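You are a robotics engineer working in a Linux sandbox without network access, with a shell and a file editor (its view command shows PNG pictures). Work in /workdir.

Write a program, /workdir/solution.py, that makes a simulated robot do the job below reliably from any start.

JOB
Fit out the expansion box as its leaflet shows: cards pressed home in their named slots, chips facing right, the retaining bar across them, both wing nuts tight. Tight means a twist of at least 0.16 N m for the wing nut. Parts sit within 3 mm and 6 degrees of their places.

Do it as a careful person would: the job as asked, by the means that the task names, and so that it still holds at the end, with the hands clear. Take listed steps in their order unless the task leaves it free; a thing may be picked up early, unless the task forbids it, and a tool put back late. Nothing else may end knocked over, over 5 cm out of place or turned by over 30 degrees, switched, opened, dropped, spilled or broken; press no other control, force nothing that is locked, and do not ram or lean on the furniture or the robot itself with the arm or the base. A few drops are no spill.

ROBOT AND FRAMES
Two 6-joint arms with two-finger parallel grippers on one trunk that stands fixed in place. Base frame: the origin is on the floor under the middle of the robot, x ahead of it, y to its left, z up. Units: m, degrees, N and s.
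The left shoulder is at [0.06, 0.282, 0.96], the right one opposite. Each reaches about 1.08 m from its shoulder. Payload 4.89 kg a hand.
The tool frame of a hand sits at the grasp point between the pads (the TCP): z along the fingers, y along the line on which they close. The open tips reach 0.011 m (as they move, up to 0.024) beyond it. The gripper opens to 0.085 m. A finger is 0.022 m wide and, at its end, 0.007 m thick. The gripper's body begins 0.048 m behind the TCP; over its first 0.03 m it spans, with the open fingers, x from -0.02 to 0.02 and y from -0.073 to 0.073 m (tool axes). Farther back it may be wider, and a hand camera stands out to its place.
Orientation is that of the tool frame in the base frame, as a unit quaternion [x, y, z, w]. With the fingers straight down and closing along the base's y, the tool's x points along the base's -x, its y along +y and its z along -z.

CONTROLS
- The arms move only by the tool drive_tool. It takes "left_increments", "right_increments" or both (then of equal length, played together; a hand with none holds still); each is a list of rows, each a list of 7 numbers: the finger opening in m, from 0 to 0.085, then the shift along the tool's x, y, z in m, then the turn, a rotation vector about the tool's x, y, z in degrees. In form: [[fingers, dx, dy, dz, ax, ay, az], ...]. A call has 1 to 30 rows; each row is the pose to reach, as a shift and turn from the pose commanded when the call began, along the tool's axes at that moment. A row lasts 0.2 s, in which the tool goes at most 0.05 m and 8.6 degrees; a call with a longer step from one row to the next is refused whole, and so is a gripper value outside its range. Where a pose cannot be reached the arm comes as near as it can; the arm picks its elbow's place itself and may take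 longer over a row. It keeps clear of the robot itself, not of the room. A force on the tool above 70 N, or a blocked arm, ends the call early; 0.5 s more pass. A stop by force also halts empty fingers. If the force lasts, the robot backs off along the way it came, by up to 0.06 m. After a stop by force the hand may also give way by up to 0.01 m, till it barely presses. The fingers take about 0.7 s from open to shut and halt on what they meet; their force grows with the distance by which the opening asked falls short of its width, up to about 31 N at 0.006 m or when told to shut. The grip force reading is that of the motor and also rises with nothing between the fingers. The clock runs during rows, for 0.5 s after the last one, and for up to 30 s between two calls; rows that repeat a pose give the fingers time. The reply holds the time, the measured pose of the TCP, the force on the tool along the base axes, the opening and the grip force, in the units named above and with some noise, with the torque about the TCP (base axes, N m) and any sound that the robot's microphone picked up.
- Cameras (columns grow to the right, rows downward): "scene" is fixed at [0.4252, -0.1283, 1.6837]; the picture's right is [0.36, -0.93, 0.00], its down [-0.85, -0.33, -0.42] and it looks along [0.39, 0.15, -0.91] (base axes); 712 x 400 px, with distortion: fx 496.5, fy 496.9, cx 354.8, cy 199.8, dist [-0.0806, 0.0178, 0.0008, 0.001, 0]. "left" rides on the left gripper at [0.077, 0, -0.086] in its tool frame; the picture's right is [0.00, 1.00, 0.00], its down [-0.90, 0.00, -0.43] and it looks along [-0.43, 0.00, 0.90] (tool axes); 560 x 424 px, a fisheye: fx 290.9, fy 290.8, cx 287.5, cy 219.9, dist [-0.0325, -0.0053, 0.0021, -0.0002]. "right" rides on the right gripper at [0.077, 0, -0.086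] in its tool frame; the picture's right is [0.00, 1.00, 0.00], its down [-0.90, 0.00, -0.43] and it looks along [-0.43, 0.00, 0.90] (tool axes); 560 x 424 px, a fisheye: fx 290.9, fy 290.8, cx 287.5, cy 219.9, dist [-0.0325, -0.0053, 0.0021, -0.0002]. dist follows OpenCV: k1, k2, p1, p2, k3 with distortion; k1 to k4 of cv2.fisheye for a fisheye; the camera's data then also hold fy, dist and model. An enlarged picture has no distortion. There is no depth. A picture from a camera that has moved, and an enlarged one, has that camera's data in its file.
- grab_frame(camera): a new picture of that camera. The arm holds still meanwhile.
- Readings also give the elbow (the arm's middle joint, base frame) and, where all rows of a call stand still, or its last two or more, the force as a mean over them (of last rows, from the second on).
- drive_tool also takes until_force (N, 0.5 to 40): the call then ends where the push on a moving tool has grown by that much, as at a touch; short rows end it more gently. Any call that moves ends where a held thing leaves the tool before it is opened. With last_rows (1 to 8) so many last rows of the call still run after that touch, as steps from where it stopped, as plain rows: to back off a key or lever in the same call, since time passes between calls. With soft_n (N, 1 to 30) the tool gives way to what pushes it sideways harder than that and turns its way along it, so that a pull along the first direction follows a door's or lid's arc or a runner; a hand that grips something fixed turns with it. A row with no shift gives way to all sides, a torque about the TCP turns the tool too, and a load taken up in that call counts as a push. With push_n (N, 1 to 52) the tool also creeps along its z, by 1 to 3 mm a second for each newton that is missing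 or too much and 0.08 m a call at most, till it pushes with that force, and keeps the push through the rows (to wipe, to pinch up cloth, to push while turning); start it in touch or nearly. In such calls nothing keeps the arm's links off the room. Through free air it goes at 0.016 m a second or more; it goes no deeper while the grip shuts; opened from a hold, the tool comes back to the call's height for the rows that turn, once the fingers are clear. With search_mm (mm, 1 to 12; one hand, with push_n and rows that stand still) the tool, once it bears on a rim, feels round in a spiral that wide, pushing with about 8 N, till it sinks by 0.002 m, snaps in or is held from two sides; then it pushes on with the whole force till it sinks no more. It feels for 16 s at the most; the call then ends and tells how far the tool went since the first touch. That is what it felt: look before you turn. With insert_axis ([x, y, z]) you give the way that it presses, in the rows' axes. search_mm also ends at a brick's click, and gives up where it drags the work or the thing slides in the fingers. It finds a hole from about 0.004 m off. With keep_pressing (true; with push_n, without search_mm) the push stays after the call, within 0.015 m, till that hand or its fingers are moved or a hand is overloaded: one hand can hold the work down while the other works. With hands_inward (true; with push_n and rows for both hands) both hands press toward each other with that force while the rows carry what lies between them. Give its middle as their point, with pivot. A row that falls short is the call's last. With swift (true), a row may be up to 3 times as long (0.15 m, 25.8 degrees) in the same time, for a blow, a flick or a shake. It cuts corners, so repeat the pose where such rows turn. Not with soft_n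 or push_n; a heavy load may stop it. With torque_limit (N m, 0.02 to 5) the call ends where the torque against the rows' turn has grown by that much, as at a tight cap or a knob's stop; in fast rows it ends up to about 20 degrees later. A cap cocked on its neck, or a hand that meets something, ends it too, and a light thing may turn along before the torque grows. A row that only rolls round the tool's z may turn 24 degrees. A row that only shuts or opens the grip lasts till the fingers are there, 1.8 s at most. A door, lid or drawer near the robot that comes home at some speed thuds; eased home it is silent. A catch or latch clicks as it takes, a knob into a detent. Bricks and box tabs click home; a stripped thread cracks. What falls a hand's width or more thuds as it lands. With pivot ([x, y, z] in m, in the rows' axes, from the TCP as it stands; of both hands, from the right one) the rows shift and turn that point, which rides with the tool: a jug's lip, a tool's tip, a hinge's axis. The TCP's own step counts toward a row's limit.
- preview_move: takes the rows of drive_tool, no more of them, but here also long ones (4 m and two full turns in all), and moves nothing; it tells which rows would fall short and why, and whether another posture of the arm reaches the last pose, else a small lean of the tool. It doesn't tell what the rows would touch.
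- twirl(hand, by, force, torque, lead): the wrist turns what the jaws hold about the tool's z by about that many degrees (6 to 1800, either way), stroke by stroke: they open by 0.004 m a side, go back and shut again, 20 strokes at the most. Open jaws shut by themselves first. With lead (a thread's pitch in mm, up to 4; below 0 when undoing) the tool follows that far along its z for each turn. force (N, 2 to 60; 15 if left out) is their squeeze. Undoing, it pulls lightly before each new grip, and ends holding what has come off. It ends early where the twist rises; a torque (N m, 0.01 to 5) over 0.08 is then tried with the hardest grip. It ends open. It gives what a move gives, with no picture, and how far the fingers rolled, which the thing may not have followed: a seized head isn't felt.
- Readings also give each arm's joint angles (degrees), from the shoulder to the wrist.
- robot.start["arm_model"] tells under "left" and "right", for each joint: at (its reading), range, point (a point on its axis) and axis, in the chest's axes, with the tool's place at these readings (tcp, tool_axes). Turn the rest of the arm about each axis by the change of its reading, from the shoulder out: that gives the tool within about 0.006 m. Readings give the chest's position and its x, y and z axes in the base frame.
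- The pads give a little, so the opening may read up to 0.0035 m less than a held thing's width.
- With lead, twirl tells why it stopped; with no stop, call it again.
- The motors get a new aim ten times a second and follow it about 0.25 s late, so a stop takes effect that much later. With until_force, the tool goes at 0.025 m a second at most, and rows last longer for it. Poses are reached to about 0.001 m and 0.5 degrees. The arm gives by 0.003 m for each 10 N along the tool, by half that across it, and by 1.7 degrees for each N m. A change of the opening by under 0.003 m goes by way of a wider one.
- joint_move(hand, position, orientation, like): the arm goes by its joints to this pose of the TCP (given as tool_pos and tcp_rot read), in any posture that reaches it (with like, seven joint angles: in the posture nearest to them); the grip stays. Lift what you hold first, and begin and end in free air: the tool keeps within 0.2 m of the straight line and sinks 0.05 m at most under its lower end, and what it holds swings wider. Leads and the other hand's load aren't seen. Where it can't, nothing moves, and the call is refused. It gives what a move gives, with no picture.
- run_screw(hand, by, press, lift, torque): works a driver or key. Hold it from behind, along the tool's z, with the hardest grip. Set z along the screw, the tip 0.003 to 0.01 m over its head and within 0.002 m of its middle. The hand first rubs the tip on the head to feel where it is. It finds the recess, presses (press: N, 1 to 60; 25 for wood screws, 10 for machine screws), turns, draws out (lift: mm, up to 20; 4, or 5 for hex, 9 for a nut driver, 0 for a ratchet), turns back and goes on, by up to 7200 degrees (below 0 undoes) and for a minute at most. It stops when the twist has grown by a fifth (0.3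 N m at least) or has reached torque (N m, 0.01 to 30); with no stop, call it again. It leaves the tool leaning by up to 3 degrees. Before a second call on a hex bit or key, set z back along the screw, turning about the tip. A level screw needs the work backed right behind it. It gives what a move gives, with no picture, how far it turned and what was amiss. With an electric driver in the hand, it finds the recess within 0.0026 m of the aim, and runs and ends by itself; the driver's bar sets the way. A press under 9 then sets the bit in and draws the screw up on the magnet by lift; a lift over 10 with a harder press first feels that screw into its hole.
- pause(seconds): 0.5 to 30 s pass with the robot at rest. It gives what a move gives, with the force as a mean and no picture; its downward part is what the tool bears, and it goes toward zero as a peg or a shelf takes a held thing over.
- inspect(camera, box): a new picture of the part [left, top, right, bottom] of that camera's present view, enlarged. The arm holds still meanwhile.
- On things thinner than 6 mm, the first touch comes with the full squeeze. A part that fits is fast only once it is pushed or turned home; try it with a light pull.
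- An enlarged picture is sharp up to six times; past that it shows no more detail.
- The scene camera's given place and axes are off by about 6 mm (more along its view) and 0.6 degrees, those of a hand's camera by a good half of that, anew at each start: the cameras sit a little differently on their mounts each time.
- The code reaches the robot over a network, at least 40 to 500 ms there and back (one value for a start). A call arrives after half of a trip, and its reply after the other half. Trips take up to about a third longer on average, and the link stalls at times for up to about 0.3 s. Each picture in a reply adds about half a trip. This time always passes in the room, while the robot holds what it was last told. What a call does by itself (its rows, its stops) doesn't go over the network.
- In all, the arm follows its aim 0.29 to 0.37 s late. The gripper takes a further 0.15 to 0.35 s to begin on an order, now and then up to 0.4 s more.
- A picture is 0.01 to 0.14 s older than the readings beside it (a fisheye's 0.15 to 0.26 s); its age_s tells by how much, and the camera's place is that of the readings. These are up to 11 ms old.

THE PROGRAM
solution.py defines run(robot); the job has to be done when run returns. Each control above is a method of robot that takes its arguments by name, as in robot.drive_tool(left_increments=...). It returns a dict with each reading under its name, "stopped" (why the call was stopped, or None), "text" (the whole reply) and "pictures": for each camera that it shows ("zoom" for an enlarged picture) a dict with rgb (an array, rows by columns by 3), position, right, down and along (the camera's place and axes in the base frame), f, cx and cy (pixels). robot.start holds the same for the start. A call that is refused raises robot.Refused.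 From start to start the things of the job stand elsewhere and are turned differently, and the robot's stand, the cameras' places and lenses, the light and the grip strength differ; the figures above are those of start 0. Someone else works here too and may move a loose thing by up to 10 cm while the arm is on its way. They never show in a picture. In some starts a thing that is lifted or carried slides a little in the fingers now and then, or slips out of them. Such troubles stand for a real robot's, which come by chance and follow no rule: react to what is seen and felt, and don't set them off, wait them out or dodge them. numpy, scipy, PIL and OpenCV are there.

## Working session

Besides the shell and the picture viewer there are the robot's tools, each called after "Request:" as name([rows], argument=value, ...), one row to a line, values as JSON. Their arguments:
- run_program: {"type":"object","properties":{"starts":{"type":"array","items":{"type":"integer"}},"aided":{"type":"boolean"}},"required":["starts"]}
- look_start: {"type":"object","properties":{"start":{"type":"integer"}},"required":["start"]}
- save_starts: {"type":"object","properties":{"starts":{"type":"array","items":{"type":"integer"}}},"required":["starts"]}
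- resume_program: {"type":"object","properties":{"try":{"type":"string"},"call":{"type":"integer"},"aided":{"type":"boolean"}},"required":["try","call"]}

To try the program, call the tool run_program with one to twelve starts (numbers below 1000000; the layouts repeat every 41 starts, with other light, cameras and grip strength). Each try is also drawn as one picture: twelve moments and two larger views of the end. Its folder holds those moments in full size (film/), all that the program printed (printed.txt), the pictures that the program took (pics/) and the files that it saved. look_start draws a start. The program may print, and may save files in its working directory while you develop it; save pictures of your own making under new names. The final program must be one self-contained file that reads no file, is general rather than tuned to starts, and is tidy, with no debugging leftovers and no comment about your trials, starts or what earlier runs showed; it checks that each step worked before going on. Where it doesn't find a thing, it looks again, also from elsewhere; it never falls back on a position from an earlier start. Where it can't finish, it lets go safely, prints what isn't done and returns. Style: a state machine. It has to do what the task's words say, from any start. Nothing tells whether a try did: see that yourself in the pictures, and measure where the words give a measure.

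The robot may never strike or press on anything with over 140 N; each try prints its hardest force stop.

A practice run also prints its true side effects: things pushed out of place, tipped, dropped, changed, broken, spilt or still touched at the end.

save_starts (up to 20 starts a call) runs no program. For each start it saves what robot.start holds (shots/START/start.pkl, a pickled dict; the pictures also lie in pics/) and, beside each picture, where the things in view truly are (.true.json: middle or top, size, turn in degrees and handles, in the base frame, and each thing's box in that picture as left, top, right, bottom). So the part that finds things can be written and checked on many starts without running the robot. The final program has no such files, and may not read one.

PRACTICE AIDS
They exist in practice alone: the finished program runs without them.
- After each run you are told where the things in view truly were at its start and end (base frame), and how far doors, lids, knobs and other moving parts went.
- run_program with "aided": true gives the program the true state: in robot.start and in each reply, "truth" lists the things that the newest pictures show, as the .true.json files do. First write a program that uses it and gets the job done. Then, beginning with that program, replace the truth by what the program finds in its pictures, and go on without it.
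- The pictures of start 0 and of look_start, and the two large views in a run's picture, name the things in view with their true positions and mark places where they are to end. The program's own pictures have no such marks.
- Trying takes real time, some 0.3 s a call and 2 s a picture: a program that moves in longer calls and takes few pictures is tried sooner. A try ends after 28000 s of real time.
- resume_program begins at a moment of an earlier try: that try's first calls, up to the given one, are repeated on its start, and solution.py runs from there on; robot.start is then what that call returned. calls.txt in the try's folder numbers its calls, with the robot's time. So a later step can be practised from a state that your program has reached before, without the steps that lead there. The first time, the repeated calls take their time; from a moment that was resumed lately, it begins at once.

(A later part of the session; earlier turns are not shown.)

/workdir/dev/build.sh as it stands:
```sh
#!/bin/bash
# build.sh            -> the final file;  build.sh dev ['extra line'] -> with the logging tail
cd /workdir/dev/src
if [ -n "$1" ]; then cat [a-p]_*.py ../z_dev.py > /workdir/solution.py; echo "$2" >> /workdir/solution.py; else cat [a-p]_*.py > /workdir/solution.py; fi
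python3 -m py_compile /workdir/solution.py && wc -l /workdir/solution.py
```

```bash
cd /workdir/dev; ./build.sh; cmp ../solution.py old/solution_058.py && echo same; for d in ../runs/059_*; do echo "== $d"; grep -v "is in place\|find_box\|survey" $d/dev.txt | sed -E 's/^([0-9]+s) c[0-9]+ /\1 /; s/ card//g; s/moved \[[^]]*\] \[[^]]*\] //; s/ +/ /g' | cut -c1-150 | head -40; done
```

```text
2416 /workdir/solution.py
same
== ../runs/059_start230
242s TROUBLE press_card DROPPED over slot canted 14
254s fit29 v44 search/seen_in_box/<lambda> right memory share 0.56 err [ -3.0 3.3 -17.0] yaw 1.8 tilt 9.9/28
254s fit30 v44 search/seen_in_box/<lambda> right memory share 0.45 err [-16.0 -0.1 -11.3] yaw 0.5 tilt 33.8/28
254s grasp memory left firm w12 at [ -0.0 -1.2 -21.9] lean 5 cost 0.30 world lean 22 2s
313s SOUND snap | memory press_card [-0.4, 0.8, -0.2] [0.0, 0.03, 0.04]
330s fit41 v54 _run_module_as_main/_run_code/check_others left sound share 0.00 err [-55.2 333.0 11.4] yaw 13.1 tilt 1.5/2
330s the sound is no longer in its place
330s fit42 v54 _run_module_as_main/_run_code/check_others left disk share 0.03 err [-40.7 185.1 10.8] yaw 12.8 tilt 2.7/2
330s the disk is no longer in its place
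330s grasp video right firm w12 at [ 0.0 0.0 -33.0] lean 0 cost 0.00 world lean 1 16s
374s hand_over video right
374s meeting [ 826.3 -38.9 1023.9] tilt 45 makeshift w4 at [ -0.0 -33.0 -55.5] lean 90 cost 0.29 gap 18 1s
403s take True width 5.6/4.5 [-1.8 0.3 0.1]
411s hand_over video left
411s meeting [ 826.3 -40.2 1023.2] tilt 48 firm w12 at [ 0.0 2.2 -32.9] lean 5 cost 0.00 gap 18 2s
423s fit58 v61 measure_offered/measure_held/measure right video share 0.95 err [-0.8 -1.7 -1.1] yaw -0.3 tilt 45.5/48
497s TROUBLE press_card DROPPED over slot canted 14
510s fit65 v69 search/seen_in_box/<lambda> right video share 0.56 err [ -3.1 0.8 -13.7] yaw 0.8 tilt 15.7/28
510s fit66 v69 search/seen_in_box/<lambda> right video share 0.41 err [-23.8 -3.3 -10.9] yaw -0.5 tilt 37.2/28
521s fit70 v72 search/seen_in_box/<lambda> right sound share 0.01 err [-58.5 324.1 42.7] yaw 13.3 tilt 5.3/2
521s fit71 v72 search/seen_in_box/<lambda> right sound share 0.01 err [-53.3 330.1 35.2] yaw 12.4 tilt 29.9/2
521s fit72 v72 search/seen_in_box/<lambda> right sound share 0.07 err [-67.1 321.3 35.9] yaw 12.0 tilt 23.7/2
521s fit73 v72 search/seen_in_box/read_card right sound share 0.07 err [-67.1 321.3 35.9] yaw 12.0 tilt 23.7/2
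540s LOOSE fit81 v74-76 sound share 0.00 at [826.6 -8.5 772.4] err [-120.2 301.8 -34.7] yaw -76.9 tilt 45.8/2 10s
565s LOOSE fit89 v78-80 sound share 1.01 at [ 881.8 -343.9 774.5] err [-0.2 -0.5 -0.0] yaw -0.3 tilt 1.5/2 11s
585s fit91 v83 search/seen_in_box/<lambda> right disk share 0.06 err [-34.8 185.5 36.7] yaw 12.9 tilt 6.9/2
585s fit92 v83 search/seen_in_box/<lambda> right disk share 0.26 err [-29.8 185.7 50.3] yaw 14.5 tilt 37.4/2
585s fit93 v83 search/seen_in_box/<lambda> right disk share 0.10 err [-60.4 182.9 48.9] yaw 11.7 tilt 30.0/2
585s fit94 v83 search/seen_in_box/read_card right disk share 0.26 err [-29.8 185.7 50.3] yaw 14.5 tilt 37.4/2
605s LOOSE fit102 v85-87 disk share 1.03 at [ 883.0 -246.6 773.8] err [-0.4 -0.4 -0.1] yaw -0.3 tilt 1.6/2 10s
605s grasp video right firm w12 at [ 0.0 4.3 -32.6] lean 10 cost 0.00 world lean 39 1s
651s SOUND snap | video press_card [-4.1, -1.8, 1.3] [0.04, -0.01, 0.0]
697s fit115 v101 carry/measure_held/measure left sound share 0.81 err [ 0.0 -0.5 0.2] yaw 0.3 tilt 0.4/0
717s TROUBLE press_card DROPPED over slot canted 26
730s fit119 v106 search/seen_in_box/<lambda> right sound share 0.38 err [-5.6 1.4 -9.9] yaw 1.6 tilt 3.6/27
730s fit120 v106 search/seen_in_box/<lambda> right sound share 0.41 err [-20.6 -2.3 -11.7] yaw -0.1 tilt 32.8/27
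730s grasp sound right firm w12 at [ 0.0 2.2 -32.9] lean 5 cost 0.00 world lean 32 2s
772s SOUND snap | sound press_card [-0.7, 0.3, 0.7] [-0.08, -0.03, 0.0]
848s TROUBLE press_card DROPPED over slot canted 22
860s fit140 v125 search/seen_in_box/<lambda> right disk share 0.45 err [ -8.4 -0.5 -17.6] yaw 1.3 tilt 3.9/27
== ../runs/059_start240
155s grasp memory left firm w12 at [ 0.0 7.0 -20.1] lean 30 cost 0.30 world lean 30 1s
205s TROUBLE press_card DROPPED over slot canted 14
215s fit29 v44 search/seen_in_box/<lambda> left memory share 0.38 err [-17.6 -2.5 -12.6] yaw -0.7 tilt 8.1/28
215s fit30 v44 search/seen_in_box/<lambda> left memory share 0.31 err [-14.9 -2.0 -7.5] yaw -1.7 tilt 19.2/28
215s grasp memory left firm w12 at [ -0.0 -2.4 -21.8] lean 10 cost 0.30 world lean 18 1s
253s SOUND snap | memory press_card [0.5, 1.0, 0.2] [-0.06, -0.05, 0.06]
267s fit41 v54 _run_module_as_main/_run_code/check_others left sound share 0.00 err [-16.0 356.7 18.2] yaw 16.1 tilt 0.8/2
267s the sound is no longer in its place
267s fit42 v54 _run_module_as_main/_run_code/check_others left disk share 0.02 err [-32.0 213.6 9.5] yaw 15.7 tilt 1.4/2
267s the disk is no longer in its place
321s TROUBLE press_card DROPPED over slot canted 14
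330s fit50 v63 search/seen_in_box/<lambda> left video share 0.39 err [ -0.6 -1.7 -17.8] yaw -2.2 tilt 7.8/28
330s fit51 v63 search/seen_in_box/<lambda> left video share 0.28 err [-0.0 -0.4 8.9] yaw -0.8 tilt 30.1/28
339s fit55 v66 search/seen_in_box/<lambda> left sound share 0.00 err [-15.0 354.8 33.2] yaw 16.3 tilt 0.7/2
339s fit56 v66 search/seen_in_box/<lambda> left sound share 0.00 err [-14.1 355.8 33.9] yaw 16.2 tilt 30.2/2
339s fit57 v66 search/seen_in_box/<lambda> left sound share 0.07 err [-27.1 357.6 38.2] yaw 17.3 tilt 26.8/2
339s fit58 v66 search/seen_in_box/read_card left sound share 0.07 err [-27.1 357.6 38.2] yaw 17.3 tilt 26.8/2
360s LOOSE fit66 v68-70 sound share 1.00 at [ 864.7 -220.3 777.4] err [ 0.6 -0.0 -0.7] yaw 0.5 tilt 1.6/2 8s
377s fit68 v73 search/seen_in_box/<lambda> right disk share 0.13 err [-23.4 215.7 56.5] yaw 17.0 tilt 6.7/2
377s fit69 v73 search/seen_in_box/<lambda> right disk share 0.24 err [-29.4 209.7 44.3] yaw 18.9 tilt 38.4/2
377s fit70 v73 search/seen_in_box/<lambda> right disk share 0.08 err [-47.7 205.9 58.2] yaw 14.1 tilt 18.9/2
377s fit71 v73 search/seen_in_box/read_card right disk share 0.24 err [-29.4 209.7 44.3] yaw 18.9 tilt 38.4/2
393s LOOSE fit79 v75-77 disk share 1.02 at [ 861.8 -104.2 773.4] err [ 0.2 -0.0 -0.3] yaw 0.5 tilt 1.7/2 8s
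393s grasp video left firm w12 at [ -0.0 -4.3 -32.6] lean 10 cost 0.00 world lean 18 0s
439s SOUND snap | video press_card [-0.3, 0.2, -0.3] [0.06, 0.0, 0.01]
454s grasp sound right firm w12 at [ 0.0 10.0 -25.3] lean 30 cost 0.10 world lean 30 2s
503s TROUBLE press_card DROPPED over slot canted 26
520s fit96 v96 search/seen_in_box/<lambda> left sound share 0.33 err [ -3.8 1.1 -14.9] yaw -2.2 tilt 1.8/28
520s fit97 v96 search/seen_in_box/<lambda> left sound share 0.32 err [ -4.6 1.4 -11.0] yaw -2.1 tilt 32.5/28
520s grasp sound left firm w12 at [ -0.0 -2.2 -32.9] lean 5 cost 0.00 world lean 23 0s
567s SOUND snap | sound press_card [1.2, -0.7, 0.3] [0.05, -0.02, -0.02]
634s TROUBLE press_card DROPPED over slot canted 26
644s fit117 v115 search/seen_in_box/<lambda> right disk share 0.38 err [ -4.4 -4.5 -15.9] yaw -1.1 tilt 12.0/28
644s fit118 v115 search/seen_in_box/<lambda> right disk share 0.38 err [-4.3 3.0 -9.2] yaw -1.6 tilt 20.3/28
644s grasp disk left firm w12 at [ -0.0 -2.2 -32.9] lean 5 cost 0.00 world lean 23 1s
701s SOUND snap | disk press_card [-1.2, 0.2, 0.6] [-0.02, -0.03, -0.01]
714s fit130 v125 _run_module_as_main/_run_code/check_others left video share 0.85 err [-0.9 -0.3 1.8] yaw 0.5 tilt 1.5/0
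714s grasp printer right firm w12 at [ 0.0 0.0 -33.0] lean 0 cost 0.00 world lean 0 22s
752s hand_over printer right
752s meeting [823.9 118.5 985.8] tilt 50 makeshift w4 at [ -0.0 -33.0 -55.5] lean 90 cost 0.29 gap 18 1s
== ../runs/059_start241
237s TROUBLE press_card DROPPED over slot canted 22
248s fit29 v44 search/seen_in_box/<lambda> right memory share 0.44 err [ -5.7 -3.6 -14.9] yaw 0.6 tilt 7.6/28
248s fit30 v44 search/seen_in_box/<lambda> right memory share 0.41 err [-11.3 4.1 -13.2] yaw 0.5 tilt 22.9/28
248s grasp memory left firm w12 at [ 0.0 0.0 -22.0] lean 0 cost 0.30 world lean 28 2s
300s SOUND snap | memory press_card [-4.1, 2.0, 0.5] [-0.03, 0.01, 0.04]
316s fit41 v54 _run_module_as_main/_run_code/check_others left sound share 0.00 err [ 56.5 337.5 14.3] yaw 18.8 tilt 1.3/2
316s the sound is no longer in its place
316s fit42 v54 _run_module_as_main/_run_code/check_others left disk share 0.03 err [ 13.8 200.7 12.4] yaw 17.9 tilt 1.6/2
316s the disk is no longer in its place
382s TROUBLE press_card DROPPED over slot canted 14
394s fit50 v63 search/seen_in_box/<lambda> right video share 0.36 err [ -5.4 -4.2 -12.0] yaw -0.9 tilt 11.8/28
394s fit51 v63 search/seen_in_box/<lambda> right video share 0.38 err [-9.5 3.2 -6.9] yaw -2.3 tilt 26.6/28
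405s fit55 v66 search/seen_in_box/<lambda> right sound share 0.00 err [ 55.0 336.2 35.8] yaw 18.2 tilt 0.5/2
405s fit56 v66 search/seen_in_box/<lambda> right sound share 0.01 err [ 55.8 336.4 34.4] yaw 18.6 tilt 29.4/2
405s fit57 v66 search/seen_in_box/<lambda> right sound share 0.11 err [ 41.0 336.0 33.6] yaw 18.2 tilt 31.7/2
405s fit58 v66 search/seen_in_box/read_card right sound share 0.11 err [ 41.0 336.0 33.6] yaw 18.2 tilt 31.7/2
422s LOOSE fit66 v68-70 sound share 0.00 at [827.6 -5.6 772.7] err [ 68.8 408.8 -79.2] yaw -17.4 tilt 72.6/2 8s
447s LOOSE fit74 v72-74 sound share 1.01 at [ 774.4 -349.3 767.2] err [-0.3 -0.6 -0.2] yaw 0.1 tilt 1.7/2 9s
466s fit76 v77 search/seen_in_box/<lambda> right disk share 0.07 err [ 8.3 195.2 49.2] yaw 18.7 tilt 4.9/2
466s fit77 v77 search/seen_in_box/<lambda> right disk share 0.29 err [ 14.7 198.2 62.8] yaw 19.8 tilt 40.1/2
466s fit78 v77 search/seen_in_box/<lambda> right disk share 0.13 err [ -4.2 197.9 48.5] yaw 16.6 tilt 25.8/2
466s fit79 v77 search/seen_in_box/read_card right disk share 0.29 err [ 14.7 198.2 62.8] yaw 19.8 tilt 40.1/2
485s LOOSE fit87 v79-81 disk share 1.02 at [ 816.1 -256.8 774.5] err [ 0.2 -0.4 0.0] yaw 0.0 tilt 2.0/2 14s
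485s grasp video left firm w12 at [ 0.0 2.2 -32.9] lean 5 cost 0.00 world lean 33 1s
504s fit88 v82 _run_code/pick/measure left video share 0.96 err [-2.0 1.7 0.4] yaw 1.8 tilt 27.7/28
544s SOUND snap | video press_card [-1.3, 0.0, 1.0] [-0.05, 0.02, -0.04]
626s TROUBLE press_card DROPPED over slot canted 14
637s fit104 v100 search/seen_in_box/<lambda> right sound share 0.38 err [ 1.8 3.1 -20.0] yaw 0.8 tilt 12.5/28
637s fit105 v100 search/seen_in_box/<lambda> right sound share 0.44 err [-4.9 0.9 -7.2] yaw -1.5 tilt 25.3/28
637s grasp sound right firm w12 at [ 0.0 2.2 -32.9] lean 5 cost 0.00 world lean 32 2s
693s SOUND snap | sound press_card [-1.7, -0.7, 0.0] [0.01, -0.05, 0.03]
754s TROUBLE press_card DROPPED over slot canted 22
766s fit125 v119 search/seen_in_box/<lambda> right disk share 0.51 err [ -4.7 -1.6 -11.7] yaw 1.0 tilt 2.5/28
766s fit126 v119 search/seen_in_box/<lambda> right disk share 0.44 err [-7.6 0.9 -8.2] yaw -0.7 tilt 23.2/28
766s grasp disk right firm w12 at [ -0.0 -0.0 -33.0] lean 0 cost 0.00 world lean 28 1s
817s SOUND snap | disk press_card [-2.0, -2.0, 0.7] [0.17, -0.09, -0.02]
883s TROUBLE press_card DROPPED over slot canted 14
894s fit147 v138 search/seen_in_box/<lambda> right printer share 0.47 err [-10.9 0.1 -17.6] yaw -0.0 tilt 2.7/31
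894s fit148 v138 search/seen_in_box/<lambda> right printer share 0.42 err [-25.9 3.4 -15.0] yaw -1.0 tilt 38.9/31
894s fit149 v138 search/seen_in_box/<lambda> right printer share 0.54 err [ 9.2 -1.2 -15.6] yaw -0.9 tilt 31.0/31
== ../runs/059_start242
202s grasp memory left firm w12 at [ 0.0 7.0 -20.1] lean 30 cost 0.30 world lean 30 1s
268s TROUBLE press_card DROPPED over slot canted 14
281s fit29 v44 search/seen_in_box/<lambda> left memory share 0.43 err [ -1.3 -0.6 -15.5] yaw -1.2 tilt 11.2/28
281s fit30 v44 search/seen_in_box/<lambda> left memory share 0.36 err [-15.1 0.4 -13.4] yaw -1.6 tilt 21.5/28
281s grasp memory left firm w12 at [ -0.0 -3.6 -21.5] lean 15 cost 0.30 world lean 13 1s
332s SOUND snap | memory press_card [-2.3, -1.3, 1.1] [0.13, 0.1, 0.03]
351s fit41 v54 _run_module_as_main/_run_code/check_others left sound share 0.00 err [ -4.0 326.6 20.2] yaw -1.0 tilt 0.6/2
351s the sound is no longer in its place
351s fit42 v54 _run_module_as_main/_run_code/check_others left disk share 0.02 err [ -4.6 180.6 13.8] yaw -2.8 tilt 1.8/2
351s the disk is no longer in its place
413s TROUBLE press_card DROPPED over slot canted 22
430s fit50 v63 search/seen_in_box/<lambda> left video share 0.40 err [ -4.4 -0.3 -10.9] yaw -2.5 tilt 2.4/27
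430s fit51 v63 search/seen_in_box/<lambda> left video share 0.33 err [-13.2 -0.1 -14.4] yaw -3.1 tilt 19.1/27
443s fit55 v66 search/seen_in_box/<lambda> left sound share 0.00 err [ -6.5 323.8 35.4] yaw -1.7 tilt 1.2/2
443s fit56 v66 search/seen_in_box/<lambda> left sound share 0.01 err [ -6.0 324.0 34.6] yaw -2.0 tilt 28.9/2
443s fit57 v66 search/seen_in_box/<lambda> left sound share 0.03 err [-17.5 327.8 36.2] yaw 1.0 tilt 23.6/2
443s fit58 v66 search/seen_in_box/read_card left sound share 0.03 err [-17.5 327.8 36.2] yaw 1.0 tilt 23.6/2
470s LOOSE fit66 v68-70 sound share 1.00 at [ 792.9 -257.7 772.1] err [-0.5 -0.7 0.3] yaw 0.2 tilt 1.7/2 10s
491s fit68 v73 search/seen_in_box/<lambda> right disk share 0.12 err [-10.0 174.7 53.6] yaw -1.0 tilt 12.1/2
491s fit69 v73 search/seen_in_box/<lambda> right disk share 0.32 err [ 8.4 181.8 56.1] yaw -3.6 tilt 40.3/2
491s fit70 v73 search/seen_in_box/<lambda> right disk share 0.13 err [-20.1 176.0 53.2] yaw -2.9 tilt 26.3/2
491s fit71 v73 search/seen_in_box/read_card right disk share 0.32 err [ 8.4 181.8 56.1] yaw -3.6 tilt 40.3/2
512s LOOSE fit79 v75-77 disk share 1.00 at [ 792.8 -134.7 770.6] err [-0.1 -0.7 0.4] yaw 0.1 tilt 1.7/2 15s
512s grasp video left firm w12 at [ -0.0 -6.5 -32.1] lean 15 cost 0.00 world lean 13 1s
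593s SOUND snap | video press_card [-0.9, 1.2, 0.0] [0.01, -0.05, 0.02]
679s TROUBLE press_card DROPPED over slot canted 14
694s fit96 v96 search/seen_in_box/<lambda> right sound share 0.38 err [-1.1 -4.2 -8.9] yaw -0.1 tilt 10.9/28
694s fit97 v96 search/seen_in_box/<lambda> right sound share 0.45 err [-5.2 2.7 -6.6] yaw -1.7 tilt 20.3/28
694s grasp sound left firm w12 at [ -0.0 -4.3 -32.6] lean 10 cost 0.00 world lean 18 1s
758s SOUND snap | sound press_card [0.0, 2.1, 0.6] [0.05, 0.04, -0.03]
778s fit109 v106 _run_module_as_main/_run_code/check_others left video share 0.82 err [-1.3 -0.4 1.5] yaw 0.3 tilt 1.0/0
838s TROUBLE press_card DROPPED over slot canted 22
853s fit117 v115 search/seen_in_box/<lambda> right disk share 0.35 err [ -5.5 -0.9 -16.3] yaw 0.4 tilt 9.4/28
853s fit118 v115 search/seen_in_box/<lambda> right disk share 0.42 err [-2.5 2.7 -8.3] yaw -0.5 tilt 19.2/28
853s grasp disk left firm w12 at [ -0.0 -4.3 -32.6] lean 10 cost 0.00 world lean 18 1s
```

```bash
cd /workdir/dev; sed -n 1,140p src/f_find.py
```

```text
# --------------------------------------------------------------------------------- finding things

def places_at(points, yaws, rest=np.eye(4)):
    """A pose, turned by each of the yaws and set at each of the points."""
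    places = np.tile([spin(yaw) @ rest for yaw in yaws], (len(points), 1, 1, 1))
    places[:, :, :3, 3] += np.reshape(points, (-1, 1, 3))
    return places.reshape(-1, 4, 4)


def seeds(view, colour, height, spacing, blockers=()):
    """Points at a height, spaced on a grid, where the view shows a colour."""
    rows, columns = np.nonzero(likeness(view.tints, colour, 0.6) > 0.55)
    points = view.at_height(np.c_[columns, rows], height)
    points = points[norm(points - view.eye, axis=1) < 0.9]
    points = points[np.unique(np.round(points[:, :2] / spacing) @ (1, 10000), return_index=True)[1]]
    return points[view.shows(points, blockers)] if len(points) else points


def hunt(view, model, places, spread, count=3):
    """Of many poses, the few that fit best and lie apart, each refined. Returns (misfit, pose), best first."""
    tolerance = 1.5 * spread[0]
    if len(model.spots):
        places = places[np.argsort(misfit(view, (), model.spots, places, tolerance))[:6000]]
    costs = misfit(view, model.edges, model.spots, places, tolerance)
    found = []
    while len(found) < count and len(places):
        near = norm(places[:, :3, 3] - places[costs.argmin(), :3, 3], axis=1) < 0.02
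        best, fits = narrow_down([(view, model.edges, model.spots)], places[near], spread, tolerance)
        found.append((fits[0], best[0]))
        places, costs = places[~near], costs[~near]
    return sorted(found, key=RANK)


def hunt_box(view, before=None):
    """Tries the box wherever its green board may show, and around where it stood before."""
    points = seeds(view, GREEN, TABLE_HEIGHT + MAIN_BOARD, 0.006)
    places = places_at(points, range(0, 360, 5), pose((0.018, 0, -MAIN_BOARD)))
    if before is not None:
        grid = [(x, y, 0) for x, y in itertools.product(np.linspace(-0.06, 0.06, 21), repeat=2)]
        places = np.concatenate([places, before @ places_at(grid, range(-30, 31, 4))])
    return hunt(view, BOX, places, (0.004, 0.004, 0.004, 0, 0, 3))


def hunt_card(view, card, table, blockers):
    points = seeds(view, card.spots[0, 1], table + CARD_IN_HOLDER, 0.004, blockers)
    return hunt(view, card, places_at(points, range(0, 180, 6), pose((0.0045, 0, 0))), (0.003, 0.003, 0.001, 0, 0, 3))


def hunt_bar(view, bar, table, blockers):
    flanks = patch(WOOD, np.linspace(-0.12, 0.12, 9), (-0.02, 0.02), -BAR_THICKNESS)
    points = seeds(view, STEEL, table + BAR_ON_REST, 0.007, blockers)
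    return hunt(view, replace(bar, spots=np.concatenate([bar.spots, flanks])), places_at(points, range(0, 180, 3)),
                (0.004, 0.004, 0.001, 0, 0, 1.5), 2)


def hunt_specks(view, table, blockers):
    """Small steel things on the wood. Returns (misfit, pose) like the other hunts, but with no turn."""
    steel = np.uint8(likeness(view.tints, STEEL, 0.6) > 0.45)
    count, labels, _, middles = cv2.connectedComponentsWithStats(cv2.dilate(steel, np.ones((5, 5))))
    areas = np.bincount(labels[steel > 0], minlength=count)
    found = []
    for point, area in zip(view.at_height(middles[1:], table + HUB_HEIGHT), areas[1:]):
        area = area * (norm(point - view.eye) / view.lens["f"]) ** 2
        if 1e-5 < area < 5e-4 and norm(point - view.eye) < 0.8 and view.shows(point[None], blockers)[0]:
            wood = view.match(point + [0.026 * direction(yaw) for yaw in range(0, 360, 15)], WOOD, ())
            found.append((1 - wood.sum() / 24 * min(area / 6e-5, 1), pose(point - UP * HUB_HEIGHT)))
    return sorted(found, key=RANK)[:4]


def hunt_nut(view, nut, point):
    grid = [point + (x, y, 0) for x, y in itertools.product(np.linspace(-0.018, 0.018, 19), repeat=2)]
    return hunt(view, nut, places_at(grid, range(0, 180, 10)), (0.0012, 0.0012, 0, 0, 0, 5), 1)


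def triangulate(views):
    """Points in space for the corners that the first view shares with the others."""
    greys = [cv2.cvtColor(view.lens["rgb"], cv2.COLOR_RGB2GRAY) for view in views]
    tracks = [cv2.goodFeaturesToTrack(greys[0], 2000, 0.005, 4)[:, 0]]
    rough = views[0].eye + 0.45 * views[0].rays(tracks[0])
    for view, grey in zip(views[1:], greys[1:]):
        tracks.append(cv2.calcOpticalFlowPyrLK(greys[0], grey, tracks[0], np.float32(view.pixels(rough)),
                                               winSize=(13, 13), maxLevel=2, flags=cv2.OPTFLOW_USE_INITIAL_FLOW)[0])
    rays = [view.rays(track) for view, track in zip(views, tracks)]
    across = [np.eye(3) - ray[:, :, None] * ray[:, None] for ray in rays]
    pulls = sum(part @ view.eye for part, view in zip(across, views))
    points = (inv(sum(across) + 1e-9 * np.eye(3)) @ pulls[..., None])[..., 0]
    misses = np.max([norm(view.pixels(points) - track, axis=1) for view, track in zip(views, tracks)], axis=0)
    return points[(misses < 0.7) & views[0].shows(points)]


def find_leaflet(views, box):
    """The leaflet's pose (origin under its middle, z up, y away from the robot), its half width, and
    its top edge (how far back, how high); None if the views show no board that stands up."""
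    points = triangulate(views) - box[:3, 3]
    points = points[(norm(points[:, :2], axis=1) < 0.48) & (points[:, 2] > 0.04) & (points[:, 2] < 0.5)]
    if len(points) < 40:
        return None
    trios = points[np.random.default_rng(0).integers(len(points), size=(3, 1000))]
    normals = np.cross(trios[1] - trios[0], trios[2] - trios[0])
    normals /= norm(normals, axis=1, keepdims=True) + 1e-12
    near = (np.abs(((points[:, None] - trios[0]) * normals).sum(2)) < 0.008) & (np.abs(normals[:, 2]) < 0.7) \
        & (norm(normals, axis=1) > 0.5)
    board = points[near[:, near.sum(0).argmax()]]
    if len(board) < 40 or np.ptp(board[:, 2]) < 0.1:
        return None
    normal = np.linalg.svd(board - board.mean(0), full_matrices=False)[2][2]
    frame = spin(heading(normal * np.sign(normal @ direction(heading(box[:3, 3])))) - 90)
    x, y, z = put(inv(frame), board).T
    slope, foot = np.polyfit(z, y, 1)
    left, right = np.sort(x)[[1, -2]]
    top = np.sort(z)[-2] + 0.012
    return pose(box[:3, 3]) @ frame @ pose(((left + right) / 2, foot, 0)), (right - left) / 2 + 0.015, slope * top, top


def find_back_edge(views, leaflet, blockers):
    """The middle of the table's back edge, as a pose with y away from the robot; None if it is not seen."""
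    xs, ys = np.arange(-0.6, 0.6, 0.01), np.arange(0.02, 0.2, 0.002)
    grid, marks = put(leaflet, patch(WOOD, xs, ys, 0)[:, 0]), []
    for view in views:
        warmth = view.tints[view.index(view.pixels(grid))] @ (1, 0, -1)
        for x, row in zip(xs, np.where(view.shows(grid, blockers), warmth, np.nan).reshape(len(xs), -1)):
            fall = np.nan_to_num(np.convolve(row, np.repeat((-1, 1), 8) / 8, "valid"))
            marks += [(x, ys[fall.argmax() + 8])] * int(fall.max() > 0.08)
    if len(marks) < 30:
        return None
    x, y = np.transpose(marks)
    slope, offset = max(itertools.product(np.linspace(-0.1, 0.1, 41), ys),
                        key=lambda line: np.exp(-((y - line[0] * x - line[1]) / 0.004) ** 2).sum())
    return leaflet @ level((0, offset, 0), np.degrees(slope))


def white_balance(views, box):
    """Gains that turn the cream of the box's ledge white."""
    ledge = put(box, patch(STEEL, (-0.108, -0.1, 0.1, 0.108), (-0.074, -0.068), RIM)[:, 0])
    cream = np.median(np.vstack([view.colours(view.pixels(ledge)[None])[0][view.shows(ledge)] for view in views]), 0)
    return np.float32(cream.mean() / cream)
```

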